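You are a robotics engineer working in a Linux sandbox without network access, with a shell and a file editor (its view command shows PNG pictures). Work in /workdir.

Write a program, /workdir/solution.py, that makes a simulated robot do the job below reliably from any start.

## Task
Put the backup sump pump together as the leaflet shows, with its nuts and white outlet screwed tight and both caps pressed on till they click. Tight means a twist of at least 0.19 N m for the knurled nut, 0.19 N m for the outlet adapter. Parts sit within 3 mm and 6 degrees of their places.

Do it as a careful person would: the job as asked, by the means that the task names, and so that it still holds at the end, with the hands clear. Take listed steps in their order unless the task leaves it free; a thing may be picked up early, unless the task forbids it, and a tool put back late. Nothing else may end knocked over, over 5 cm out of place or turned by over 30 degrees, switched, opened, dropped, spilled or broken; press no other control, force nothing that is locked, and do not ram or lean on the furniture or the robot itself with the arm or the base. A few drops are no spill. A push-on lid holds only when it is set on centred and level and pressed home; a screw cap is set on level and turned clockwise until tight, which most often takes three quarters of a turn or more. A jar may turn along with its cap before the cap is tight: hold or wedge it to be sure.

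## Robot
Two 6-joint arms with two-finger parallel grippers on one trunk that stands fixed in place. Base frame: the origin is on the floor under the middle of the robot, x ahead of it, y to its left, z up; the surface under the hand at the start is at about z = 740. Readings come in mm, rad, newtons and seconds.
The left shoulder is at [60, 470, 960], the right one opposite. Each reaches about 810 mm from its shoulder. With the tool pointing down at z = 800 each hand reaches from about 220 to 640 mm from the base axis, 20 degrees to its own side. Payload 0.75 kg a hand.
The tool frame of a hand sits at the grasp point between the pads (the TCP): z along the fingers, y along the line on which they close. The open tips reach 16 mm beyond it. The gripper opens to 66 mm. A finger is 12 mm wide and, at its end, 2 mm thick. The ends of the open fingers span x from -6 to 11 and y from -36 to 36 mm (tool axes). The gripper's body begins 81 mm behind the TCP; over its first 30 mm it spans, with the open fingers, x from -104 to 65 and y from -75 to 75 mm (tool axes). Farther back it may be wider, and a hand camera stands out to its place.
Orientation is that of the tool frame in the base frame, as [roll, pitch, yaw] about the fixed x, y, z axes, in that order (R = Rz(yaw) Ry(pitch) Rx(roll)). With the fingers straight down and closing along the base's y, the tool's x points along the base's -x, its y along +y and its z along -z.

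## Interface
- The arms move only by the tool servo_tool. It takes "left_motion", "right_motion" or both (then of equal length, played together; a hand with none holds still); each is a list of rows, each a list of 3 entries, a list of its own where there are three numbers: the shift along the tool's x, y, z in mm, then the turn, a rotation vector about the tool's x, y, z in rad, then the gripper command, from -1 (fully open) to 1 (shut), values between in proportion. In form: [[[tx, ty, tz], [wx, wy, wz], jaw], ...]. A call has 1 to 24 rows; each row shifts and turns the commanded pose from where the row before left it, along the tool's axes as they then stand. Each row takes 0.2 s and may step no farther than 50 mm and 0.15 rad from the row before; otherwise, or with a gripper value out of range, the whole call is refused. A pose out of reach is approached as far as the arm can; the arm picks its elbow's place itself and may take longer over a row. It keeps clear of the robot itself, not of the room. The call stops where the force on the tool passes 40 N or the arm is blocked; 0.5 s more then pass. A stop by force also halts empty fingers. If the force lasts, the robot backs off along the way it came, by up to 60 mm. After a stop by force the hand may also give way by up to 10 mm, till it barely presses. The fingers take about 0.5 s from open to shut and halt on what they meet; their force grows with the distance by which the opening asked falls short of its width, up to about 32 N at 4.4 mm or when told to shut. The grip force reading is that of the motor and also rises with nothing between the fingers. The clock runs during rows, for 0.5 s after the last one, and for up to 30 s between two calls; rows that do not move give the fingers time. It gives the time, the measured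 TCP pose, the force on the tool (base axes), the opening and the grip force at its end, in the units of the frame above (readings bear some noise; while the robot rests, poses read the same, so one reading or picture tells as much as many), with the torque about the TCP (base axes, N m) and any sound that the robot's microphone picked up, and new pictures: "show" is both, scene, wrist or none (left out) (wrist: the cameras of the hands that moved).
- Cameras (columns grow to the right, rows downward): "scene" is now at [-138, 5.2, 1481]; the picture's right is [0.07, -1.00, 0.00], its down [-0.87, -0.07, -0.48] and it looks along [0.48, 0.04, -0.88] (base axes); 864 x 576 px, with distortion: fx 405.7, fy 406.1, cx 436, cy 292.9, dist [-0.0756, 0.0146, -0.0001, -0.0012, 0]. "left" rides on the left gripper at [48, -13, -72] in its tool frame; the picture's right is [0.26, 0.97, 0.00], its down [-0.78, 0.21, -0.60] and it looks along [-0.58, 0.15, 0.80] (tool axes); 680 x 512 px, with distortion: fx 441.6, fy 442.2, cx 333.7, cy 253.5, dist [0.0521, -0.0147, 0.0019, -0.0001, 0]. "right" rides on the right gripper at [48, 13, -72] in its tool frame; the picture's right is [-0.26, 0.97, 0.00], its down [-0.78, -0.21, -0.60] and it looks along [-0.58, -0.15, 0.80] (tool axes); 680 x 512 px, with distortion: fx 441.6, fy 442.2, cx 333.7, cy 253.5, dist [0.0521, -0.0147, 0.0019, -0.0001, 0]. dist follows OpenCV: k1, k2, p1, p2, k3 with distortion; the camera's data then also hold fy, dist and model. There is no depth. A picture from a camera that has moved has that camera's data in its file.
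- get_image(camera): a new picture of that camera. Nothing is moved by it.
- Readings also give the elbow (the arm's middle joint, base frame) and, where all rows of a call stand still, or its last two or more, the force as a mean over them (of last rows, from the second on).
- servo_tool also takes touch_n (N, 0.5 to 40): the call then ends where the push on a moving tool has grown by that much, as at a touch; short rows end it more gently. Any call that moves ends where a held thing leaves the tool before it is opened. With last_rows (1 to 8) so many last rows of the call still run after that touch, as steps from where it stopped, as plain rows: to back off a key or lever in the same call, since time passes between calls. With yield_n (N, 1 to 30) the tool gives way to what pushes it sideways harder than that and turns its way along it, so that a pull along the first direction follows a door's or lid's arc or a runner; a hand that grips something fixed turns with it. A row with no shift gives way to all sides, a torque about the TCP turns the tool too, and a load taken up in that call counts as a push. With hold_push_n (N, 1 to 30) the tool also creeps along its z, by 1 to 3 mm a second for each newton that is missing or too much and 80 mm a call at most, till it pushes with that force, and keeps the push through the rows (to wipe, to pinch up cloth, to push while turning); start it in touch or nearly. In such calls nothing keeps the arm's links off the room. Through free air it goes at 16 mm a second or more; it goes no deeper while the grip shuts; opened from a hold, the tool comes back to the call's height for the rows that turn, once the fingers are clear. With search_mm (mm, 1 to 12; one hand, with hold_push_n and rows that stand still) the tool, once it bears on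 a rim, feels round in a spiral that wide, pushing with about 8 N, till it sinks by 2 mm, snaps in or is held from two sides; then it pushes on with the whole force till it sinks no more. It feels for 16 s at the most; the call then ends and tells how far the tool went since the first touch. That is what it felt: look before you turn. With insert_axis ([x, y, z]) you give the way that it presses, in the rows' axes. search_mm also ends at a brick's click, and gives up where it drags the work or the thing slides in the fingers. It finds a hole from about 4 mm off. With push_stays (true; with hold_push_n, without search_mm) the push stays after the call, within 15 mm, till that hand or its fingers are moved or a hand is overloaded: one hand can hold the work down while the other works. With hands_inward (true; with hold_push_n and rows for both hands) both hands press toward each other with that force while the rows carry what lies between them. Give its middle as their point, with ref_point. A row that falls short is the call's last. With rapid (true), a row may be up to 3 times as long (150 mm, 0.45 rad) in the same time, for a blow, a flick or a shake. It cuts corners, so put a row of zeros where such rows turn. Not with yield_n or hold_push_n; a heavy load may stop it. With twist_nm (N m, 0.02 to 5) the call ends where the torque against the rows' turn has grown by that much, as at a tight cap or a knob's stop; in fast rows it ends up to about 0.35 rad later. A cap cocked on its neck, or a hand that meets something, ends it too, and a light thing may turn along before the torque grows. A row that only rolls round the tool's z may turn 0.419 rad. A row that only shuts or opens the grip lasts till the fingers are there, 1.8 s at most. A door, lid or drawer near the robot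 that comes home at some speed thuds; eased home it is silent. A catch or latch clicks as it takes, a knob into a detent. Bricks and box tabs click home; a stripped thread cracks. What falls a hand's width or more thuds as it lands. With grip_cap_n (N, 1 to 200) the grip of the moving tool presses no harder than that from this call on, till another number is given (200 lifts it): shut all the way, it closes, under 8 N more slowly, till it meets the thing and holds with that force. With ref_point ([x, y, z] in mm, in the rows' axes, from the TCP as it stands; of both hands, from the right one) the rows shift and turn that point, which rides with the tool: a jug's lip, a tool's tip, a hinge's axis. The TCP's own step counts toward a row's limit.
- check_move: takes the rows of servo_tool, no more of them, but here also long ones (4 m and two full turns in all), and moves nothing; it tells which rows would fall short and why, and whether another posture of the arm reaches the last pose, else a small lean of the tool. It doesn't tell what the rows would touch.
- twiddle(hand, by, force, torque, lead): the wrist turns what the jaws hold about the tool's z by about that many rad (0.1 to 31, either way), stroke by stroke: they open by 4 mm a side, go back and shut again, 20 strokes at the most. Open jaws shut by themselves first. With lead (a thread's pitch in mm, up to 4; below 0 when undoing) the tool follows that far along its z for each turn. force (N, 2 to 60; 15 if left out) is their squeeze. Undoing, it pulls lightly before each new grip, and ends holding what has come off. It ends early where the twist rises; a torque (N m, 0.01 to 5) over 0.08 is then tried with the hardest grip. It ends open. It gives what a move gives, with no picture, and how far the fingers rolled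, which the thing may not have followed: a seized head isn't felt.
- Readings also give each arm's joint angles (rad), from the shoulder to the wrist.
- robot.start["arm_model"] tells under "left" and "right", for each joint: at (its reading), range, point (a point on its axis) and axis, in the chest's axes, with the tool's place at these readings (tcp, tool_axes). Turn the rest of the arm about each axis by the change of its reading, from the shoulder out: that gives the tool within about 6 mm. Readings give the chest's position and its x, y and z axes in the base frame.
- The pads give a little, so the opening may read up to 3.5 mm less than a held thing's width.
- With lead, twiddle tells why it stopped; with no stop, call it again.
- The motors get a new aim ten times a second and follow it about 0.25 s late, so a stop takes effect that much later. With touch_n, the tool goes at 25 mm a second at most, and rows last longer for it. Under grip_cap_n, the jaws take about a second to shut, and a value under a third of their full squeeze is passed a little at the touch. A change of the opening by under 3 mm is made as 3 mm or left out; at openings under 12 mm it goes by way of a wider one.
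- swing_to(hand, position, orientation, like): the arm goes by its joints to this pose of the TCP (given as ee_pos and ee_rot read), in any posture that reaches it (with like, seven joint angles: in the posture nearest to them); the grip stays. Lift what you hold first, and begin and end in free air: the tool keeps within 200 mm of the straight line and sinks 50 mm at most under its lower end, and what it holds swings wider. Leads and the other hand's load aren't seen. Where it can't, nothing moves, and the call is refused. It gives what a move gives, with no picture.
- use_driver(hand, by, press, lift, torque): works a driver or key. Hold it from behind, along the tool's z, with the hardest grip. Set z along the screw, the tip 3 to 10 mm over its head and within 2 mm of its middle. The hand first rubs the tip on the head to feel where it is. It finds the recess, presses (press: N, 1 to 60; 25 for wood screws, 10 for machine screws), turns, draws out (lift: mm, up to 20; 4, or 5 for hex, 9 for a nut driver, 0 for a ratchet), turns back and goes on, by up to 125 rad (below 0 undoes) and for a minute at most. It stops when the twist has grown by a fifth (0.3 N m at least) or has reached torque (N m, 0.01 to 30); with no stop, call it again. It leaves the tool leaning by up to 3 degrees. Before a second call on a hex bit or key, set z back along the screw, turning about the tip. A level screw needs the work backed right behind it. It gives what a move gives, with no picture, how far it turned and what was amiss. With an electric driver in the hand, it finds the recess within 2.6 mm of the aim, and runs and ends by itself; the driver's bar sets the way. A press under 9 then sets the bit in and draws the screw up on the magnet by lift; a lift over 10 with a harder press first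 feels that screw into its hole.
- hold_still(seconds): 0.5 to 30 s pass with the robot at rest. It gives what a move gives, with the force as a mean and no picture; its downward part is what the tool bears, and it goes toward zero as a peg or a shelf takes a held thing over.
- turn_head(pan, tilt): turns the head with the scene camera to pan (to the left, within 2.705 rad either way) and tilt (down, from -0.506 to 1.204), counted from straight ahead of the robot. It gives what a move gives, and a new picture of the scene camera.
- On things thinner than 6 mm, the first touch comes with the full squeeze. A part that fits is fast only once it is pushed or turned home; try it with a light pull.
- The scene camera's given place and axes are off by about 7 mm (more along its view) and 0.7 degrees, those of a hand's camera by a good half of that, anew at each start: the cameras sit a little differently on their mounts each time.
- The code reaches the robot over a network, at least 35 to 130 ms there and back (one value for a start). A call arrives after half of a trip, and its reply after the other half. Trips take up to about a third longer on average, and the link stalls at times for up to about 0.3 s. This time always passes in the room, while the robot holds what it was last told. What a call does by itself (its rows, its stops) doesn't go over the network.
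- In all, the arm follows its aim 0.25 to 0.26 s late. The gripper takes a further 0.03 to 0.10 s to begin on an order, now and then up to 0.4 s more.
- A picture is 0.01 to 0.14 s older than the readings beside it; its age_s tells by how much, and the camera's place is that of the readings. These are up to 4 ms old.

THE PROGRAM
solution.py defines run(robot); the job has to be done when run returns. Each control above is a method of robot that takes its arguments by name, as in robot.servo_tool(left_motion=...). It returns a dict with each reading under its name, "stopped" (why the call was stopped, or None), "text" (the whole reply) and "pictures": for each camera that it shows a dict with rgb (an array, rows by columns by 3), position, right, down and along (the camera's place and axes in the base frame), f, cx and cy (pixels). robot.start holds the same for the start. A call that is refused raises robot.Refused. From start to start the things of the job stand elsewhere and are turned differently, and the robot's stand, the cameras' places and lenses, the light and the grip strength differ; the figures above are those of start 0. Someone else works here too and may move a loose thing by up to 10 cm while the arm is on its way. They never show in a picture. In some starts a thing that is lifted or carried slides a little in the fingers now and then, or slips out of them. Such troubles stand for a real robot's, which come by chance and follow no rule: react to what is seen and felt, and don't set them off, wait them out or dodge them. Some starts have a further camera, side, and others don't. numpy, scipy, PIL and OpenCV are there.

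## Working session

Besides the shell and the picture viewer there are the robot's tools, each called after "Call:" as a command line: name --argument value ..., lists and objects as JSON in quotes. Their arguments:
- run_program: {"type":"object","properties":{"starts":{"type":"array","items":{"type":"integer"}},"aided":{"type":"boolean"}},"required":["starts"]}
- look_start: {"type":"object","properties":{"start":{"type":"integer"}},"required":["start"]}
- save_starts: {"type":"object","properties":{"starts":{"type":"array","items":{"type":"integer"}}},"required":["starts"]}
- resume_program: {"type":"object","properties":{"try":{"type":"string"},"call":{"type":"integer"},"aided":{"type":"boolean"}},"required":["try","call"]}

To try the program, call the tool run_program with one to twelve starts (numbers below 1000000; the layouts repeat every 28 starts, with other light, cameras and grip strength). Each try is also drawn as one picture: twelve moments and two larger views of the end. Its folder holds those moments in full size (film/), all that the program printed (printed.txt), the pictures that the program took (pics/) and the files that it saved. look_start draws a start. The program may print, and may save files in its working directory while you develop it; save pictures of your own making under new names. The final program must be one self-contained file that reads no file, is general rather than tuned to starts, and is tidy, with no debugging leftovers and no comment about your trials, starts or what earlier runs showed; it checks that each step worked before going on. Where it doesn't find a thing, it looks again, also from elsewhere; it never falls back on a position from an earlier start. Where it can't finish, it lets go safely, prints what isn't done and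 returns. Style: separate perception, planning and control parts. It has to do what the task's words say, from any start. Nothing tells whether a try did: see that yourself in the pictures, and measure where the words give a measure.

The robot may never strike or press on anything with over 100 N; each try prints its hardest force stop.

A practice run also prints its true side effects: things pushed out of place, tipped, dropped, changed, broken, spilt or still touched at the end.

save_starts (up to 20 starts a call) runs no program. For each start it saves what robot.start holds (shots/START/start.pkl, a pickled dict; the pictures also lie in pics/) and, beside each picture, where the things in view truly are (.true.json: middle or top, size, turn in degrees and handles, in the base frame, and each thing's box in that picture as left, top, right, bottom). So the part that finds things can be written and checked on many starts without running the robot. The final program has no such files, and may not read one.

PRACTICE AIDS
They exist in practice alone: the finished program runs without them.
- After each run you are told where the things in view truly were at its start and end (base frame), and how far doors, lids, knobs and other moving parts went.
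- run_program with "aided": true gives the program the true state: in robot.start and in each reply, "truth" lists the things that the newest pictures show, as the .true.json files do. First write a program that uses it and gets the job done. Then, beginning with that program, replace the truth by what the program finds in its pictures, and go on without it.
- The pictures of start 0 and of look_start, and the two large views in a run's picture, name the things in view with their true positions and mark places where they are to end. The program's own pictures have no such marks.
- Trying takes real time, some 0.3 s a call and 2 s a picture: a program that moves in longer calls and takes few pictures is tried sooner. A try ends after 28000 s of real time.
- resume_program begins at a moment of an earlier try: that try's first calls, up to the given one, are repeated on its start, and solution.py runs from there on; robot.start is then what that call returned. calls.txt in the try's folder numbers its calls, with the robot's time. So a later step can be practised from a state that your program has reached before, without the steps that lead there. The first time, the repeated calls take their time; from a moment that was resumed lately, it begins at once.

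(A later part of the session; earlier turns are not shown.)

```bash
cd /workdir/dev; cat src/60_control.py src/70_skills.py
```

```text
# ======================================================================================
# Control: the arms
# ======================================================================================

class Drive:
    """Aims an arm's soft joints past their sag and their friction, and learns both as it goes."""
    STIFFNESS = np.array([43, 265, 227, 10.4, 37, 10.4])
    SAG, SAG_PER_TORQUE = np.radians([(0, -0.48, -0.1, 0, 0.14, 0), (0, 0.12, 0, 0.9, 0.5, 0)])
    SLACK, SLACK_PER_TORQUE = np.radians([(0.11, 0, 0.39, 0.15, 0.19, 0.13), (0, 0.1, 0, 0, 0, 0)])

    def __init__(self, hand):
        self.hand, self.aim, self.jaw = hand, None, -1.0
        self.way, self.learnt = np.ones(6), np.zeros((2, 6))

    def lag(self, joints, way):
        """How far the joints rest from their aim after they have moved this way."""
        torques = gravity_torques(joints)
        slack = self.SLACK + self.SLACK_PER_TORQUE * np.abs(torques)
        return self.SAG + self.SAG_PER_TORQUE * torques - way * slack + np.where(way > 0, *self.learnt)

    def aims_for(self, start, path):
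        ways, turning_point = [], start
        for joints in path:
            moves = np.abs(joints - turning_point) > np.radians(0.07)
            self.way = np.where(moves, np.sign(joints - turning_point), self.way)
            turning_point = np.where(moves, joints, turning_point)
            ways.append(self.way)
        return path - self.lag(path, np.array(ways))

    def bias_for(self, joints, force):
        """How far past their rest the joints are to be aimed for the fingertips to push with a force."""
        frames = link_frames(joints)
        tip = spot(frames[6], (PAD_MIDDLE, 0, FINGERTIP))
        torques = [np.cross(tip - frame[:3, 3], force) @ frame[:3, axis] for frame, axis in zip(frames, JOINT_AXES)]
        return np.array(torques) / 1000 / self.STIFFNESS

    def learn(self, before, joints):
        surprise = np.clip(joints - self.aim - self.lag(joints, self.way), -0.02, 0.02)
        slid = (joints - before) * self.way > np.radians(0.1)
        surprise *= np.where(slid | (surprise * self.way < 0), 0.7, 0)
        self.learnt += surprise * np.where([self.way > 0, self.way < 0], 1, 0.6)

    def rows_to(self, aims):
        """Rows of the servo tool through these aims, with more put in where a step would be too long."""
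        rows = []
        for aim in aims:
            for count in itertools.count(1):
                poses = link_frames(np.linspace(self.aim, aim, count + 1))[6]
                steps = np.array([to_twist(step) for step in inverse(poses[:-1]) @ poses[1:]])
                if norm(steps[:, :3]).max() < 49 and norm(steps[:, 3:]).max() < 0.147:
                    break
            rows += [[step[:3].tolist(), step[3:].tolist(), self.jaw] for step in steps]
            self.aim = aim
        return rows


def jaw_for(width):
    return float(np.clip(1 - 2 * width / OPEN, -1, 1))


class Rig:
    """The robot. Every reply goes into the world's estimate."""

    def __init__(self, robot, world):
        self.robot, self.world = robot, world
        self.drives = {hand: Drive(hand) for hand in SIDE}
        self.read(robot.start)

    def read(self, reply):
        self.reply = reply
        for hand in SIDE:
            tool = shift(np.array(reply[hand + '_ee_pos']) - SHOULDER[hand])
            tool[:3, :3] = Rotation.from_euler('xyz', reply[hand + '_ee_rot']).as_matrix()
            self.world.moved(hand, joints_for(tool), reply[hand + '_gripper_width'])
        return reply

    def anchor(self, hand):
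        """Make the robot's aim a known one, where the arm now is."""
        drive, joints = self.drives[hand], self.world.arms[hand].joints
        drive.aim = joints - (drive.lag(joints, 1) + drive.lag(joints, -1)) / 2
        tool = shift(SHOULDER[hand]) @ link_frames(drive.aim)[6]
        self.read(self.robot.swing_to(hand=hand, position=tool[:3, 3].tolist(), like=list(self.reply[hand + '_joint angles']),
                                      orientation=Rotation.from_matrix(tool[:3, :3]).as_euler('xyz').tolist()))

    def play(self, aims, still=0, show=False, **options):
        """Send each hand through its aims. False if the robot stopped on the way."""
        rows = {hand: self.drives[hand].rows_to(path) for hand, path in aims.items()}
        count = max(map(len, rows.values())) + still
        for hand, own in rows.items():
            own += [[[0.0] * 3, [0.0] * 3, self.drives[hand].jaw]] * (count - len(own))
        for first in range(0, count, 24):
            shown = {'show': 'wrist'} if show and first + 24 >= count else {}
            self.read(self.robot.servo_tool(**{hand + '_motion': own[first:first + 24] for hand, own in rows.items()},
                                            **shown, **options))
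            if self.reply['stopped'] or 'short' in self.reply['text'] or 'out of reach' in self.reply['text']:
                self.last = self.reply  # dev
                note('stop', self.reply['stopped'], self.reply['text'].split('\n')[-3:])
                for hand in aims:
                    self.anchor(hand)
                return False
        return True

    def follow(self, hand, path, free=True, **options):
        """Lead the joints along a path of readings."""
        drive, arm = self.drives[hand], self.world.arms[hand]
        before = arm.joints if len(path) < 4 else path[-4]
        done = self.play({hand: drive.aims_for(arm.joints, path)}, **options)
        if done and free:
            drive.learn(before, arm.joints)
        return done

    def glide(self, hand, tool, step=12.0, **options):
        """Move the tool straight to a pose, by this many mm a row."""
        arm = self.world.arms[hand]
        return self.follow(hand, arm.readings_for(between(arm.tool(), tool, step))[0], **options)

    def set_jaw(self, hand, width, **options):
        self.drives[hand].jaw = jaw_for(width)
        self.play({hand: []}, still=1, **options)

    def picture(self, hand):
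        """The picture of the last reply, or a new one."""
        data = self.reply.get('pictures', {}).pop(hand, None) or self.robot.get_image(camera=hand)['pictures'][hand]
        return Picture(data)


# ======================================================================================
# Control: handling the parts
# ======================================================================================

class Setback(Exception):
    """A step did not go as planned and has to be looked at anew."""


class Worker:
    """Looks, picks and places."""

    def __init__(self, robot):
        self.world = World(['housing', 'rack'] + [seat.name for seat in SEATS])
        self.housing = self.world['housing']
        self.rig, self.bench = Rig(robot, self.world), Bench()
        self.arms = self.world.arms

    def space(self, *but):
        return Space(self.world, self.bench, but)

    def held(self, hand):
        return next((thing for thing in self.world.known() if thing.carrier is self.arms[hand]), None)

    def spheres(self, hand):
        thing, spheres = self.held(hand), hand_spheres(hand, self.arms[hand].width)
        return np.vstack([spheres, part_spheres(thing.shape, thing.local)]) if thing else spheres

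    def look(self, hand, things=None):
        picture = self.world.develop(hand, self.rig.picture(hand))
        mark(self, hand, picture)
        seen = self.world.observe(hand, picture, things)
        snap(self, hand, picture, seen)
        return seen

    def study(self, hand, picture, least=0.0):
        """Go over a picture for what has gone from its place and for what is still to be found."""
        world = self.world
        mark(self, hand, picture)
        seen = world.observe(hand, world.develop(hand, picture))
        for thing in world.known():
            if thing.misses >= 2 and thing.carrier is None:
                note('lost', thing.name)
                world.lose(thing)
        seen += find_missing(world, hand, picture, least)
        if world['motor'] in seen:
            turn_motor_by_pins(world, hand, picture, world['motor'])
        snap(self, hand, picture, seen)

    def survey(self):
        """Learn how the cameras sit and how the arms err, and find the bench top and all the parts."""
        shots = []
        for hand in SIDE:
            self.rig.anchor(hand)
            self.park(hand)
        for hand, arm in self.arms.items():
            pictures = []
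            for (x, y), *way in FIRST_VIEWS:
                self.travel(hand, viewing(hand, np.array([x, y * SIDE[hand], TABLE]), *way), show=True)
                pictures.append(self.rig.picture(hand))
                shots.append((hand, arm.joints, pictures[-1]))
            arm.mount, arm.window = fit_mount(hand, pictures[:4]), pictures[-1]
            self.park(hand)
        for least in (15, 0):
            for hand, joints, picture in shots:
                self.world.moved(hand, joints, OPEN)
                self.study(hand, picture, least)
                if not least:
                    self.bench.add(self.world, hand, picture)
        self.rig.read(self.rig.reply)
        self.bench.update(self.world)
        self.search(least=3)

    def search(self, near=None, least=0):
        """Look from new places till all things are found."""
        last = None
        for count in range(24):
            missing = [thing.name for thing in self.world.things if thing.local is None]
            if not missing and count >= least:
                return
            interest = self.bench.interest(near)
            views = {hand: best_view(self.space(), hand, arm.window, interest) for hand, arm in self.arms.items()}
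            last = hand = max(views, key=lambda hand: views[hand][0] * (1.4 if hand == last else 1))
            note('search', missing, hand, views[hand][0], views[hand][1][:3, 3])
            self.make_way(hand)
            self.travel(hand, views[hand][1], show=True)
            picture = self.rig.picture(hand)
            self.study(hand, picture)
            self.bench.add(self.world, hand, picture)
            self.bench.update(self.world)
        raise Setback('not found: ' + ', '.join(missing))

    def travel(self, hand, tool, show=False):
        path = plan_path(self.space(), self.arms[hand], tool, self.spheres(hand))
        if not self.rig.follow(hand, path, still=2 * show, show=show):
            raise Setback(f'the {hand} arm was stopped on its way')

    def park(self, hand):
        place = np.array([250, 370 * SIDE[hand], 1040])
        tool = shift(place) @ pointing(bearing(place - SHOULDER[hand]), 0)
        if norm(self.arms[hand].tool()[:3, 3] - place) > 40:
            self.travel(hand, tool)

    def make_way(self, hand):
        self.park(OTHER[hand])

    def settle(self, hand, goal, point, tolerance, tries=4):
        """Nudge the tool till a point that rides on it is level with where the goal has it."""
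        for _ in range(tries):
            miss = spot(self.arms[hand].tool(), point) - spot(goal, point)
            note('  settle', miss)
            if norm(miss * (1, 1, 0.4)) < tolerance:
                return True
            self.rig.glide(hand, goal)
        return False

    def pick(self, thing, hand, hold):
        grip, arm, rig = GRIPS[thing.name], self.arms[hand], self.rig
        above = thing.shape.height - grip.height + grip.depth
        rig.drives[hand].jaw = jaw_for(grip.opening)
        self.travel(hand, thing.pose @ hold @ lift(-above - 45), show=True)
        for back in (above + 8, 0):
            if thing not in self.look(hand):
                raise Setback(f'the {thing.name} is not where it was')
            rig.glide(hand, thing.pose @ hold @ lift(-back), step=12 if back else 7, still=1, show=True)
        self.look(hand)
        self.settle(hand, thing.pose @ hold, (0, 0, FINGERTIP), 1.3)
        rig.set_jaw(hand, 0)
        note('  shut', thing.name, arm.width, rig.reply[hand + '_finger_force'])
        if abs(arm.width - grip.width + 1) > 4:
            rig.set_jaw(hand, grip.opening)
            raise Setback(f'the fingers did not get the {thing.name}')
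        pose = thing.pose
        self.world.put(thing, arm.tool() @ shift((0, -spot(inverse(arm.tool()) @ pose @ hold, (0, 0, 0))[1], 0)) @ inverse(arm.tool()) @ pose,
                       spread_of(1.0, 1.0, 0.025, 0.025), arm)
        rig.glide(hand, raised(arm, arm.tool(), arm.tool()[2, 3] + 40), step=10, still=1, show=True)
        if thing not in self.look(hand):
            raise Setback(f'the {thing.name} is not in the hand')
        note('  in hand', to_twist(thing.local @ hold))

    def let_go(self, hand, thing, pose, covariance, carrier=None):
        """Open the fingers, take the part as left at a pose, and rise to look at it."""
        arm, grip = self.arms[hand], GRIPS[thing.name]
        self.rig.set_jaw(hand, grip.width + 9)
        self.world.put(thing, pose, covariance, carrier)
        self.rig.glide(hand, lift(thing.shape.height - grip.height + grip.depth + 12) @ arm.tool(), still=1, show=True)
        return thing in self.look(hand)

    def set_down(self, hand, thing, site):
        spin = best_spin(self.space(), hand, thing, site, 40)
        if spin is None:
            raise Setback(f'the {thing.name} cannot be set down as it is held')
        self.travel(hand, site @ lift(35) @ spin @ inverse(thing.local), show=True)
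        self.look(hand)
        self.rig.glide(hand, site @ lift(-1.5) @ spin @ inverse(thing.local), step=6, free=False)
        pose = shift((*thing.place[:2], TABLE)) @ turn(Z, bearing(thing.pose[:3, 0]))
        if not self.let_go(hand, thing, pose, spread_of(2.0, 0.3, 0.003, 0.03)):
            raise Setback(f'the {thing.name} does not stand where it was set down')

    def site(self, seat):
        return self.world[seat.base].pose @ shift(seat.place)

    def fetch(self, thing, seat):
        """Get a part into a hand that can bring it to its seat. Returns that hand."""
        for _ in range(4):
            space = self.space()
            leg = plan_leg(space, thing, self.site(seat) @ lift(seat.release), seat.entry + 25 - seat.release, free_spots(space, thing))
            if np.isinf(leg.cost):
                raise Setback(f'no way is found to bring the {thing.name} to its place')
            self.make_way(leg.hand)
            self.pick(thing, leg.hand, leg.hold)
            if leg.last:
                return leg.hand
            self.set_down(leg.hand, thing, leg.site)
        raise Setback(f'the {thing.name} does not get nearer to its place')

    def insert(self, hand, thing, seat):
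        """Bring a held part down into its seat and leave it there."""
        rig = self.rig
        spin = best_spin(self.space(), hand, thing, self.site(seat) @ lift(seat.release), seat.entry - seat.release + 25)
        if spin is None:
            raise Setback(f'the {thing.name} cannot be brought to its place as it is held')

        def goal(height):
            return self.site(seat) @ lift(height) @ spin @ inverse(thing.local)

        def offset():
            return inverse(self.site(seat) @ spin) @ thing.pose

        self.travel(hand, goal(seat.entry + 35), show=True)
        self.look(hand)
        for attempt in range(5):
            for height in (14, 4):
                note('  at', to_twist(offset()) * (1, 1, 1, 57, 57, 57))
                rig.glide(hand, goal(seat.entry + height), step=8, still=1, show=True)
                self.look(hand)
            self.settle(hand, goal(seat.entry + 3), spot(thing.local, (0, 0, 0)), 0.7)
            note('  at', to_twist(offset()) * (1, 1, 1, 57, 57, 57))
            low = max(seat.entry - 9, seat.release - 2)
            rig.glide(hand, goal(low), step=4, free=False, still=1, show=True)
            self.world.loosen(thing, spread_of(0.4, 1.0, 0.02, 0.005))
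            self.look(hand)
            note('  tried', to_twist(offset()) * (1, 1, 1, 57, 57, 57), rig.reply[hand + '_ft_force'])
            tell(self, thing.name)
            if offset()[2, 3] < max(seat.entry - 3.5, seat.release + 1):
                break
        else:
            raise Setback(f'the {thing.name} does not go in')
        if low > seat.release - 2:
            rig.glide(hand, goal(seat.release - 2), step=6, free=False, still=1, show=True)
            self.world.loosen(thing, spread_of(0.4, 1.0, 0.02, 0.005))
            self.look(hand)
            note('  down', to_twist(offset()) * (1, 1, 1, 57, 57, 57), rig.reply[hand + '_ft_force'])
            tell(self, thing.name)
        height = offset()[2, 3] if seat.finish else 0
        self.let_go(hand, thing, self.site(seat) @ lift(height) @ spin, spread_of(0.5, 3.0, 0.02, 0.02), self.world[seat.base])
        note('  rests', to_twist(offset()) * (1, 1, 1, 57, 57, 57))
        tell(self, thing.name)
```

```bash
cd /workdir/dev; cat src/30_vision.py src/40_world.py
```

```text
# ======================================================================================
# Perception: single pictures
# ======================================================================================

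# Brightness, red over green and blue over green, as logarithms.
TONE_AXES = np.array([[1 / 3, 1 / 3, 1 / 3], [1, -1, 0], [0, -1, 1]], np.float32)
TONE_WEIGHTS = np.array([0.6, 1.3, 1.3])
# Each material's tone against that of the bench top, and its spread.
TONES, TONE_SPREADS = np.array([
    [(-0.10, 0.00, 0.00), (0.22, 0.025, 0.03)],
    [(0.28, 0.00, 0.01), (0.12, 0.025, 0.03)],
    [(-0.30, 0.00, 0.02), (0.30, 0.04, 0.06)],
    [(-0.93, -0.08, 0.16), (0.38, 0.06, 0.08)],
    [(0.12, -0.10, 0.19), (0.36, 0.05, 0.07)],
    [(-0.50, 0.15, -0.50), (0.48, 0.10, 0.24)],
    [(0.05, -0.08, 0.15), (0.28, 0.035, 0.055)],
    [(-0.10, -0.09, 0.17), (0.24, 0.04, 0.06)],
    [(-0.58, -0.47, 0.13), (0.40, 0.14, 0.07)],
    [(-0.40, 0.24, -0.87), (0.36, 0.09, 0.34)],
    [(-0.52, 0.70, 0.00), (0.32, 0.18, 0.12)],
    [(-0.35, 0.50, -0.40), (0.30, 0.13, 0.18)],
    [(-0.48, -0.50, 0.66), (0.28, 0.14, 0.12)],
], np.float32).transpose(1, 0, 2)
SHINY = [MATERIALS.index(name) for name in ('mirror', 'steel', 'brass', 'grey')]
MIRROR = MATERIALS.index('mirror')
TONE_LOW, TONE_STEP, TONE_COUNT = np.float32([-2.0, -1.0, -1.8]), np.float32([0.1, 0.02, 0.025]), (32, 116, 120)


def likeness_tables():
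    """For each material and each tone, how much that tone speaks for the material, from 0 to 1."""
    tones = TONE_LOW + TONE_STEP * np.indices(TONE_COUNT, np.float32).reshape(3, -1).T
    densities = np.array([(1 + (((tones - tone) / spread) ** 2).sum(1) / 8) ** -5.5 / spread.prod()
                          for tone, spread in zip(TONES, TONE_SPREADS)])
    densities[MIRROR] = 0
    return densities / (0.9 * densities + 0.1 * densities.max(0) + 0.5 * densities[0] * (densities != densities[0]) + 4)


LIKENESS = likeness_tables()


class Picture:
    """One undistorted picture of a hand camera. Poses and points given to it are in the camera's frame."""

    def __init__(self, data):
        self.lens = np.array([[data['f'], 0, data['cx']], [0, data.get('fy', data['f']), data['cy']], [0, 0, 1.0]])
        distortion = np.array(data.get('dist', np.zeros(5)), float)
        self.rgb = cv2.undistort(np.ascontiguousarray(data['rgb']), self.lens, distortion)
        self.smooth = cv2.GaussianBlur(self.rgb.astype(np.float32), (0, 0), 0.7)
        self.tone = np.log(cv2.GaussianBlur(self.smooth, (0, 0), 0.8) + 12) @ TONE_AXES.T
        self.size = np.array(self.rgb.shape[1::-1])
        inside = cv2.undistort(np.full(self.rgb.shape[:2], 255, np.uint8), self.lens, distortion)
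        self.free = cv2.erode(inside, np.ones((5, 5)), borderValue=0) > 250
        self.bench = np.zeros(3, np.float32)
        self.maps = {}
        self.data = data  # dev

    def project(self, points):
        pixels = points @ self.lens.T
        return pixels[..., :2] / np.maximum(pixels[..., 2:], 1e-3)

    def rays(self, pixels):
        return unit(np.c_[pixels, np.ones(len(pixels))] @ np.linalg.inv(self.lens).T)

    def grid(self, step, low=(0, 0), high=None):
        high = self.size if high is None else high
        return np.stack(np.meshgrid(np.arange(low[0], high[0], step), np.arange(low[1], high[1], step)), -1)

    def at(self, layer, pixels):
        index = np.clip(np.rint(pixels), 0, self.size - 1).astype(int)
        return layer[index[..., 1], index[..., 0]]

    def mark(self, layer, points, margin):
        """Set a layer to 1 within the outline of the points and a margin round it."""
        if points[:, 2].mean() > 10:
            outline = cv2.convexHull(np.clip(self.project(points), -9000, 9000).astype(np.int32))
            cv2.fillConvexPoly(layer, outline, 1)
            cv2.polylines(layer, [outline], True, 1, 2 * margin)

    def hide_fingers(self, mount, width):
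        hidden = np.zeros(self.free.shape, np.uint8)
        for side in (-1, 1):
            finger = [finger_point(side, corner, length, width) for corner in range(4) for length in (0, 80)]
            root = [(x, side * (width / 2 + y), z) for y in (8, 34)
                    for x, z in ((15, -32), (26, -44), (30, -56), (30, -70), (-10, -70), (-10, -32))]
            for points in (finger, root):
                self.mark(hidden, carry(inverse(mount), np.array(points, float)), 4)
        self.free &= hidden == 0

    def hide_balls(self, centres, radii):
        hidden = np.zeros(self.free.shape, np.uint8)
        for centre, radius in zip(centres, radii):
            self.mark(hidden, centre + (radius + 2) * heading(np.arange(8) * np.pi / 4), 1)
        self.free &= hidden == 0

    def likeness(self, material):
        """Map from 0 to 1 of how much each pixel looks like the material."""
        if 'index' not in self.maps:
            index = np.rint((self.tone - self.bench - TONE_LOW) / TONE_STEP).astype(np.int32)
            self.maps['index'] = np.ravel_multi_index(np.moveaxis(index, -1, 0), TONE_COUNT, mode='clip')
        if material not in self.maps:
            self.maps[material] = LIKENESS[material][self.maps['index']]
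        return self.maps[material]

    def find_edges(self, pixels, normals, behind, ahead, reach):
        """Offset along each normal to the likeliest edge between two materials, and its strength (0 for none)."""
        line = pixels[:, None] + normals[:, None] * np.arange(-reach - 2, reach + 3)[:, None]
        along = normals[:, None, ::-1] * (1, -1)
        colour = sum(cv2.remap(self.smooth, (line + along * k).astype(np.float32), None, cv2.INTER_LINEAR,
                               borderMode=cv2.BORDER_REPLICATE) for k in (-1.5, 0, 1.5)) / 3
        step = colour[:, 2:] - colour[:, :-2]
        change = (step / ((colour[:, 2:] + colour[:, :-2]) / 2 + 12)) @ TONE_AXES.T * TONE_WEIGHTS
        expected = np.einsum('nsk,nk->ns', change, unit((TONES[ahead] - TONES[behind]) * TONE_WEIGHTS))
        shading, shiny = np.abs(change[..., 0]), np.isin(behind, SHINY) | np.isin(ahead, SHINY)
        expected = np.where(shiny[:, None], np.maximum(expected, 0.6 * shading), expected)
        contrast = np.where((behind == ahead)[:, None], shading, expected)[:, 1:-1].clip(0)
        size = norm(step)
        peak = (size[:, 1:-1] >= size[:, :-2]) & (size[:, 1:-1] > size[:, 2:]) & self.at(self.free, line[:, 2:-2])
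        strength = peak * contrast / (contrast + 0.12)
        offsets = np.arange(-reach, reach + 1)
        best, rows = (strength * np.exp(-(offsets / reach) ** 2)).argmax(1), np.arange(len(pixels))
        before, top, after = (size[rows, best + k] for k in range(3))
        fine = np.clip(0.5 * (before - after) / np.minimum(before - 2 * top + after, -1e-6), -0.5, 0.5)
        return offsets[best] + fine, strength[rows, best] * (strength[rows, best] > 0.13)


def nominal_mount(hand):
    axes = turn(Z, np.radians(-14.8) * SIDE[hand]) @ turn(Y, np.radians(-36.6)) @ turn(Z, np.pi / 2)
    return shift((48, -13 * SIDE[hand], -72)) @ axes


def fit_mount(hand, pictures):
    """The camera's true pose on the tool, from the edges of the open fingers."""
    points, directions, insides = [], [], []
    for side in (-1, 1):
        for start, end, count in (((0, 0), (1, 0), 5), ((2, 0), (2, 45), 16), ((0, 0), (0, 45), 16)):
            a, b = finger_point(side, *start, OPEN), finger_point(side, *end, OPEN)
            points += list(a + np.outer((np.arange(count) + 0.7) / (count + 0.4), b - a))
            directions += [b - a] * count
            insides += [(0, side * (OPEN / 2 + 6), -12)] * count
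    points, directions, insides = np.array(points), np.array(directions), np.array(insides)
    dark, table = np.full(len(points), MATERIALS.index('dark')), np.zeros(len(points), int)

    def mount(error):
        return shift(error[:3]) @ nominal_mount(hand) @ from_twist(np.r_[0, 0, 0, error[3:]])

    def seen(error, what):
        return pictures[0].project(carry(inverse(mount(error)), what))

    error = np.zeros(6)
    for reach in (40, 30, 20, 12, 8, 5, 4):
        pixels = seen(error, points)
        normals = unit(seen(error, points + 0.01 * directions) - pixels)[:, ::-1] * (-1, 1)
        normals *= np.sign(((pixels - seen(error, insides)) * normals).sum(1))[:, None]
        offsets, strengths = np.array([p.find_edges(pixels, normals, dark, table, reach) for p in pictures]).swapaxes(0, 1)
        weights = strengths * (strengths > 0.55) * pictures[0].at(pictures[0].free, pixels) / max(0.5, reach / 8)

        def misfit(trial):
            moved = ((seen(trial, points) - pixels) * normals).sum(1)
            return np.r_[((moved - offsets) * weights).ravel(), trial / (4, 3, 5, 0.006, 0.006, 0.006)]
        error = least_squares(misfit, error, loss='soft_l1', x_scale='jac').x
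    return mount(error)


def cast_scene(scene, rays):
    """Depth, index in the scene (-1 for none), face and material that each ray meets first."""
    depth = np.full(len(rays), np.inf)
    owner, face, material = np.full(len(rays), -1), np.zeros(len(rays), int), np.zeros(len(rays), int)
    for index, (shape, pose) in enumerate(scene):
        middle = spot(pose, (0, 0, shape.height / 2))
        near = np.flatnonzero(middle @ middle - (rays @ middle) ** 2 < shape.radius ** 2 + shape.height ** 2 / 4 + 4)
        if len(near):
            distance, hit = shape.cast(inverse(pose)[:3, 3], rays[near] @ pose[:3, :3])
            first = distance < depth[near]
            near, hit = near[first], hit[first]
            depth[near], owner[near], face[near], material[near] = distance[first], index, hit, shape.materials[hit]
    return depth, owner, face, material


def visible_edges(picture, shape, pose, others):
    """Edge points of a shape that the picture should show: points, pixels, normals and the materials on both sides."""
    eye = inverse(pose)[:3, 3]
    scene = [(shape, pose)] + others
    points, tangents, outward = shape.outline(eye, 5 * norm(eye - (0, 0, shape.height / 2)) / picture.lens[0, 0])
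    placed = carry(pose, points + 0.08 * outward)
    shown = np.flatnonzero((placed[:, 2] > 20) & picture.at(picture.free, picture.project(placed)))
    shown = shown[cast_scene(scene, unit(placed[shown]))[0] > norm(placed[shown])]
    points, pixels = points[shown], picture.project(carry(pose, points[shown]))
    normals = unit(picture.project(carry(pose, points + 0.1 * tangents[shown])) - pixels)[:, ::-1] * (-1, 1)
    beside = np.vstack([pixels + normals * offset for offset in (-0.6, 0.6, -2.2, 2.2)])
    _, owner, face, material = (layer.reshape(4, -1) for layer in cast_scene(scene, picture.rays(beside)))
    face = face + 1000 * owner
    clean = (face[0] != face[1]) & (material[:2] == material[2:]).all(0)
    clean &= (material[0] != material[1]) | (face[:2] == face[2:]).all(0)
    return points[clean], pixels[clean], normals[clean], material[0, clean], material[1, clean]


def pixel_motion(picture, pose, points, directions):
    """How far each point's pixel moves along a direction for each component of a twist in the shape's frame."""
    placed = carry(pose, points)
    gradient = directions * np.diag(picture.lens)[:2] / placed[:, 2:]
    gradient = np.c_[gradient, -(gradient * placed[:, :2]).sum(1) / placed[:, 2]] @ pose[:3, :3]
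    return np.c_[gradient, np.cross(points, gradient)]


@dataclass
class Cover:
    """How well colours agree with a shape's silhouette."""
    score: float = 0.0
    offset: np.ndarray = None
    area: float = 0.0
    share: float = 0.0
    on_bench: float = 0.0


def match_colours(picture, shape, pose, others, reach=0.0):
    """Slide a shape's silhouette by up to reach pixels to where its colours are inside it and not round it."""
    hull = carry(pose, shape.hull)
    if hull[:, 2].max() < 20:
        return Cover()
    corners = picture.project(hull[hull[:, 2] > 10])
    pad = 4 + 0.08 * min(np.ptp(corners, axis=0).max(), 400)
    low, high = np.maximum(corners.min(0) - pad, -reach - 30), np.minimum(corners.max(0) + pad, picture.size + reach + 30)
    if (high - low < 4).any():
        return Cover()
    step = max(1.2, np.sqrt((high - low).prod() / 2500))
    grid = picture.grid(step, low, high)
    pixels = grid.reshape(-1, 2)
    _, owner, _, material = cast_scene([(shape, pose)] + others, picture.rays(pixels))
    own = owner == 0
    spread = [ndimage.binary_dilation(own.reshape(grid.shape[:2]), iterations=k).ravel() for k in (1, 2 + int(3 / step))]
    band = spread[1] & ~spread[0] & (owner < 0)
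    own &= material != MIRROR
    if own.sum() < 8:
        return Cover()
    inside, outside = (np.flatnonzero(mask)[::1 + mask.sum() // 300] for mask in (own, band))
    stride = max(1.0, reach / 10)
    offsets = picture.grid(stride, (-reach, -reach), (reach + 0.5, reach + 0.5)).reshape(-1, 2)

    def mean_likeness(points, materials):
        moved = pixels[points] + offsets[:, None]
        free, value = picture.at(picture.free, moved), np.zeros(moved.shape[:2])
        for kind in np.unique(materials):
            value[:, materials == kind] = picture.at(picture.likeness(kind), moved[:, materials == kind])
        return (value * free).sum(1) / (free.sum(1) + 1e-6), free.sum(1) / max(len(points), 1)

    filled, share = mean_likeness(inside, material[inside])
    spilt, _ = mean_likeness(outside, np.full(len(outside), np.bincount(material[own]).argmax()))
    score = filled * (1 - 0.8 * spilt)
    best = (score * np.minimum(1, share / max(0.5 * share.max(), 1e-6)) - 0.05 * norm(offsets) / (reach + 1)).argmax()
    on_bench = mean_likeness(outside, np.zeros(len(outside), int))[0][best]
    return Cover(score[best], offsets[best], share[best] * own.sum() * step ** 2, share[best], on_bench)


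def match_edges(picture, shape, pose, others, reach=0.0):
    """Slide a shape's edges by up to reach pixels to where the brightness changes most across them."""
    points, pixels, normals, _, _ = visible_edges(picture, shape, pose, others)
    if len(points) < 8:
        return Cover()
    offsets = picture.grid(1.5, (-reach, -reach), (reach + 0.5, reach + 0.5)).reshape(-1, 2)
    moved = pixels + offsets[:, None]
    change = np.abs(picture.at(picture.tone[..., 0], moved + 1.5 * normals) - picture.at(picture.tone[..., 0], moved - 1.5 * normals))
    score = (picture.at(picture.free, moved) * change / (change + 0.06)).mean(1)
    best = (score - 0.1 * (norm(offsets) / (reach + 1)) ** 2).argmax()
    share = picture.at(picture.free, picture.project(carry(pose, shape.hull)) + offsets[best]).mean()
    return Cover(score[best], offsets[best], 20.0 * len(points), share, 1.0)


@dataclass
class Fit:
    """A shape's pose fitted to edges. The information and the pull are the edges' own, without the prior."""
    pose: np.ndarray
    information: np.ndarray
    pull: np.ndarray
    quality: float
    count: int
    surprise: float


def fit_edges(picture, shape, pose, prior, others, start=np.zeros(6), reach=6):
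    """Fit a shape to a picture's edges, given the covariance of its pose; None if too little of it shows."""
< truncated lines 283-298 >
...ne])
            step = np.linalg.solve(information + stiffness, motion.T @ (weights * offsets) - stiffness @ twist)
        twist = twist + step
    misfit = offsets - motion @ step
    importance = np.where(faint | (behind == ahead), 0.3, 1.0)
    quality = importance @ ((strengths > 0) & (np.abs(misfit) < 0.6 + 1.5 * blur)) / importance.sum()
    return Fit(pose @ from_twist(twist), information, motion.T @ (weights * misfit), quality, len(points),
               twist @ stiffness @ twist)


def twist_for_offset(picture, shape, pose, prior, offset):
    """The likeliest twist that moves a shape's middle by an offset in pixels, and that middle's uncertainty."""
    hull = carry(pose, shape.hull)
    shown = (hull[:, 2] > 20) & picture.at(picture.free, picture.project(hull))
    middle = np.tile((shape.hull[shown] if shown.any() else shape.hull).mean(0), (2, 1))
    motion = pixel_motion(picture, pose, middle, np.eye(2))
    spread = motion @ prior @ motion.T
    return prior @ motion.T @ np.linalg.solve(spread + np.eye(2), offset), np.sqrt(np.linalg.eigvalsh(spread)[-1])


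# ======================================================================================
# Perception: one estimate of the arms' errors and of where all things are
# ======================================================================================

class ArmModel:
    """How an arm's true pose differs from its readings."""
    OFFSETS, SAG, BASE, WOBBLE, MOUNT = (slice(6 * i, 6 * i + 6) for i in range(5))
    SPREADS = np.r_[np.radians([1.5, 1.5, 2, 3, 2.5, 2]), np.radians([0, 0.08, 0.12, 0.5, 0.5, 0]),
                    [3.0] * 3, [0.008] * 3, [0.8] * 3, [0.004] * 3, [0.25] * 3, [0.002] * 3]

    def __init__(self, hand, slot):
        self.hand, self.slot = hand, slot
        self.errors = np.zeros(len(self.SPREADS))
        self.mount = nominal_mount(hand)
        self.joints, self.width = None, OPEN
        self.bench_tone, self.window = None, None

    def base(self):
        return shift(SHOULDER[self.hand]) @ from_twist(self.errors[self.BASE])

    def bend(self, joints):
        return self.errors[self.OFFSETS] + self.errors[self.SAG] * gravity_torques(joints)

    def frames(self, joints):
        frames = [self.base() @ frame for frame in link_frames(joints + self.bend(joints))]
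        return frames[:6] + [frames[6] @ from_twist(self.errors[self.WOBBLE])]

    def tool(self, joints=None):
        return self.frames(self.joints if joints is None else joints)[6]

    def camera_on_tool(self):
        return self.mount @ from_twist(self.errors[self.MOUNT])

    def camera(self):
        return self.tool() @ self.camera_on_tool()

    def readings_for(self, tool):
        """Joint readings at which the tool truly has this pose, and how far the elbow is then bent."""
        true = joints_for(inverse(self.base()) @ tool @ inverse(from_twist(self.errors[self.WOBBLE])))
        joints = true - self.bend(true - self.errors[self.OFFSETS])
        return joints, np.minimum(true[..., 2], joints[..., 2]) - ELBOW_STRAIGHT

    def locate(self, size):
        """The tool's pose, and its twist in the base frame for each of the estimate's errors."""
        frames = self.frames(self.joints)
        axes = np.array([adjoint(frame)[:, 3 + axis] for frame, axis in zip(frames, JOINT_AXES)]).T
        jacobian = np.zeros((6, size))
        jacobian[:, self.slot] = np.hstack([axes, axes * gravity_torques(self.joints), adjoint(self.base()),
                                            adjoint(frames[6]), np.zeros((6, 6))])
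        return frames[6], jacobian

    def correct(self, change):
        self.errors += change[self.slot]


class Thing:
    """A part or a piece of furniture. Its pose is given in the frame of what carries it, if anything does."""

    def __init__(self, name, slot):
        self.name, self.shape, self.slot = name, SHAPES[name], slot
        self.carrier, self.local = None, None
        self.misses = 0

    @property
    def known(self):
        return self.local is not None and (self.carrier is None or self.in_hand or self.carrier.known)

    @property
    def pose(self):
        if self.carrier is None:
            return self.local
        return (self.carrier.tool() if self.in_hand else self.carrier.pose) @ self.local

    @property
    def in_hand(self):
        return isinstance(self.carrier, ArmModel)

    @property
    def place(self):
        return self.pose[:3, 3]

    def locate(self, size):
        base, jacobian = self.carrier.locate(size) if self.carrier else (np.eye(4), np.zeros((6, size)))
        jacobian[:, self.slot] += adjoint(base @ self.local)
        return base @ self.local, jacobian

    def correct(self, change):
        if self.local is not None:
            self.local = self.local @ from_twist(change[self.slot])


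def spread_of(across, up, tilt, yaw):
    """Covariance of a pose whose errors are given along and about the level and the upright axes."""
    return np.diag(np.square([across, across, up, tilt, tilt, yaw]))


def turned(covariance, pose):
    """A covariance given in the axes that hold a pose, in the pose's own axes."""
    axes = np.kron(np.eye(2), pose[:3, :3])
    return axes.T @ covariance @ axes


class World:
    """A Kalman filter over the arms' errors and the things' poses, fed by the edges in the pictures."""

    def __init__(self, names):
        count = len(ArmModel.SPREADS)
        self.arms = {hand: ArmModel(hand, slice(i * count, (i + 1) * count)) for i, hand in enumerate(SIDE)}
        self.things = [Thing(name, slice(2 * count + 6 * i, 2 * count + 6 * i + 6)) for i, name in enumerate(names)]
        self.covariance = np.diag(np.r_[ArmModel.SPREADS, ArmModel.SPREADS, np.ones(6 * len(names))] ** 2)
        self.size = len(self.covariance)

    def __getitem__(self, name):
        return next(thing for thing in self.things if thing.name == name)

    def known(self, but=()):
        return [thing for thing in self.things if thing.known and thing not in but]

    def put(self, thing, pose, covariance, carrier=None):
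        """Start a thing's estimate anew at a pose in the base frame, with a covariance in the base frame's axes."""
        base = np.eye(4) if carrier is None else carrier.locate(self.size)[0]
        thing.carrier, thing.local, thing.misses = carrier, inverse(base) @ pose, 0
        self.covariance[thing.slot], self.covariance[:, thing.slot] = 0, 0
        self.loosen(thing, covariance)

    def loosen(self, thing, covariance):
        self.covariance[thing.slot, thing.slot] += turned(covariance, thing.pose)

    def spin(self, thing, rotation):
        """Take a thing as turned in its own frame."""
        axes = np.eye(self.size)
        axes[thing.slot, thing.slot] = adjoint(inverse(rotation))
        thing.local, self.covariance = thing.local @ rotation, axes @ self.covariance @ axes.T

    def lose(self, thing):
        thing.carrier = thing.local = None

    def moved(self, hand, joints, width):
        """Take new readings. The part of the error that no model explains changes with the distance gone."""
        arm = self.arms[hand]
        gone = 0 if arm.joints is None else norm((joints - arm.joints) * (1, 1, 1, 0.7, 0.7, 0.4))
        arm.joints, arm.width = joints, width
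        if gone > 0.003:
            keep = 0.96 * np.exp(-gone / 0.7)
            index = np.arange(self.size)[arm.slot][arm.WOBBLE]
            arm.errors[arm.WOBBLE] *= keep
            self.covariance[index] *= keep
            self.covariance[:, index] *= keep
            self.covariance[index, index] += (1 - keep ** 2) * arm.SPREADS[arm.WOBBLE] ** 2

    def seen_from(self, hand, thing):
        """A thing's pose in a camera's frame, and that pose's twist for each of the estimate's errors."""
        arm = self.arms[hand]
        tool, motion = arm.locate(self.size)
        camera = tool @ arm.camera_on_tool()
        motion[:, arm.slot][:, arm.MOUNT] = adjoint(camera)
        pose, jacobian = thing.locate(self.size)
        return inverse(camera) @ pose, adjoint(inverse(pose)) @ (jacobian - motion)

    def scene(self, hand, but=()):
        to_camera = inverse(self.arms[hand].camera())
        return [(thing.shape, to_camera @ thing.pose) for thing in self.known(but)]

    def absorb(self, hand, thing, fit):
        total = np.zeros(self.size)
        for _ in range(3):
            pose, jacobian = self.seen_from(hand, thing)
            link = self.covariance @ jacobian.T
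            gain = link @ np.linalg.inv(np.eye(6) + fit.information @ jacobian @ link)
            change = gain @ (fit.information @ (to_twist(inverse(pose) @ fit.pose) + jacobian @ total) + fit.pull) - total
            total += change
            for member in [*self.arms.values(), *self.things]:
                member.correct(change)
        self.covariance -= gain @ fit.information @ link.T
        self.covariance = (self.covariance + self.covariance.T) / 2

    def develop(self, hand, picture):
        """Mask the hands in a picture and take the bench top's colour from it."""
        arm, other = self.arms[hand], self.arms[OTHER[hand]]
        picture.hide_fingers(arm.camera_on_tool(), arm.width)
        if norm(other.tool()[:3, 3] - arm.tool()[:3, 3]) < 250:
            spheres = hand_spheres(other.hand, other.width)
            picture.hide_balls(carry(inverse(arm.camera()) @ other.tool(), spheres[:, :3]), spheres[:, 3])
        pixels = picture.grid(8).reshape(-1, 2)
        rays, tone = picture.rays(pixels), picture.at(picture.tone, pixels)
        x, y, _ = self.on_plane(hand, rays, TABLE).T
        bare = picture.at(picture.free, pixels) & (cast_scene(self.scene(hand), rays)[1] < 0)
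        bare &= (x > 240) & (x < 850) & (y > -460) & (y < 680) & (tone[:, 1] - tone[:, 2] > 0.15) & (tone[:, 0] > 3.9)
        if arm.bench_tone is not None:
            bare &= norm((tone - arm.bench_tone)[:, 1:]) < 0.12
        if bare.mean() > 0.04:
            tone = tone[bare][::3]
            support = (norm((tone[:, None] - tone[::4]) * (0.2, 1, 1)) < 0.05).sum(1)
            arm.bench_tone = np.median(tone[norm((tone - tone[support.argmax()]) * (0.2, 1, 1)) < 0.07], 0)
        picture.bench = np.median(tone, 0) if arm.bench_tone is None else arm.bench_tone
        return picture

    def on_plane(self, hand, rays, height):
        camera = self.arms[hand].camera()
        rays = rays @ camera[:3, :3].T
        return camera[:3, 3] + rays * (height - camera[2, 3]) / np.minimum(rays[:, 2:], -1e-3)

    def shown_area(self, hand, picture, thing):
        """Roughly how many pixels of a thing the picture should show."""
        hull = carry(inverse(self.arms[hand].camera()) @ thing.pose, thing.shape.hull)
        pixels = picture.project(hull)
        shown = (hull[:, 2] > 20) & picture.at(picture.free, pixels)
        return cv2.contourArea(cv2.convexHull(pixels[shown].astype(np.float32))) * shown.mean() if shown.any() else 0.0

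    def measure(self, hand, picture, thing, reach=None):
        """Fit a thing to a picture, searching as far as it may be off; None if too little of it shows."""
        pose, jacobian = self.seen_from(hand, thing)
        prior = jacobian @ self.covariance @ jacobian.T + spread_of(0.05, 0.05, 1e-3, 1e-3)
        others, match = self.scene(hand, [thing]), match_edges if thing.name in PLAIN else match_colours
        doubt = reach / 3.5 if reach else twist_for_offset(picture, thing.shape, pose, prior, np.zeros(2))[1]
        cover = match(picture, thing.shape, pose, others, min(3.5 * doubt, 90) if doubt > 1.5 else 0)
        if cover.area < max(60, doubt ** 2):
            return None
        start = twist_for_offset(picture, thing.shape, pose, prior, cover.offset)[0]
        fit = fit_edges(picture, thing.shape, pose, prior, others, start, 3 + 1.5 * doubt)
        return fit and (fit, match(picture, thing.shape, fit.pose, others))

    def track(self, hand, picture, thing, least=0.52):
        """Refine the estimate by a thing in a picture. True if it is there, False if not, None if it can't be told."""
        measured = self.measure(hand, picture, thing)
        if measured is None:
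            return None
        fit, cover = measured
        note('       ', thing.name, 'q%.2f c%.2f s%.0f n%d sh%.2f' % (fit.quality, cover.score, fit.surprise, fit.count, cover.share))
        if fit.quality < least or fit.quality + 0.5 * min(cover.score, 0.7) < 0.87 or fit.surprise > 30:
            return False if cover.share > 0.6 and fit.count > 15 else None
        self.absorb(hand, thing, fit)
        return True

    def state(self):
        return (self.covariance.copy(), [arm.errors.copy() for arm in self.arms.values()],
                [thing.local for thing in self.things])

    def restore(self, state):
        self.covariance = state[0].copy()
        for arm, errors in zip(self.arms.values(), state[1]):
            arm.errors = errors.copy()
        for thing, local in zip(self.things, state[2]):
            thing.local = local

    def regain(self, hand, picture, thing):
        """Look farther round for a thing that may have been pushed or may have slid."""
        before, loose = self.state(), thing.carrier is not None or thing.name == 'ring'
        for size in (3.0, 9.0):
            self.loosen(thing, spread_of(size, size * loose, 0.025 * size * loose, 0.015 * size))
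            if self.track(hand, picture, thing, 0.66):
                thing.misses = 0
                return True
            self.restore(before)
        return False

    def observe(self, hand, picture, wanted=None, most=7):
        """Refine the estimate by the wanted things and the largest others in a picture. Returns those that were seen.

        If many then disagree, the thing that was fitted first may have misled, and is tried last instead.
        """
        areas = {thing: self.shown_area(hand, picture, thing) * (0.1 if thing.name in PLAIN else 1) for thing in self.known()}
        order = sorted((thing for thing in areas if areas[thing] > 5), key=areas.get, reverse=True)
        order = [thing for rank, thing in enumerate(order) if wanted is None or rank < most or thing in wanted]
        before, tries = self.state(), []
        for _ in range(3):
            self.restore(before)
            verdicts = {thing: self.track(hand, picture, thing) for thing in order}
            seen, missed = ([thing for thing in order if verdicts[thing] is value] for value in (True, False))
            tries.append((len(seen) - len(missed), self.state(), seen, missed))
            if not seen or len(missed) < max(2, len(seen) / 2):
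                break
            order.append(order.pop(order.index(seen[0])))
        _, state, seen, missed = max(tries, key=lambda attempt: attempt[0])
        self.restore(state)
        for thing in seen + missed:
            thing.misses = thing.misses + 1 if thing in missed else 0
        return seen
```

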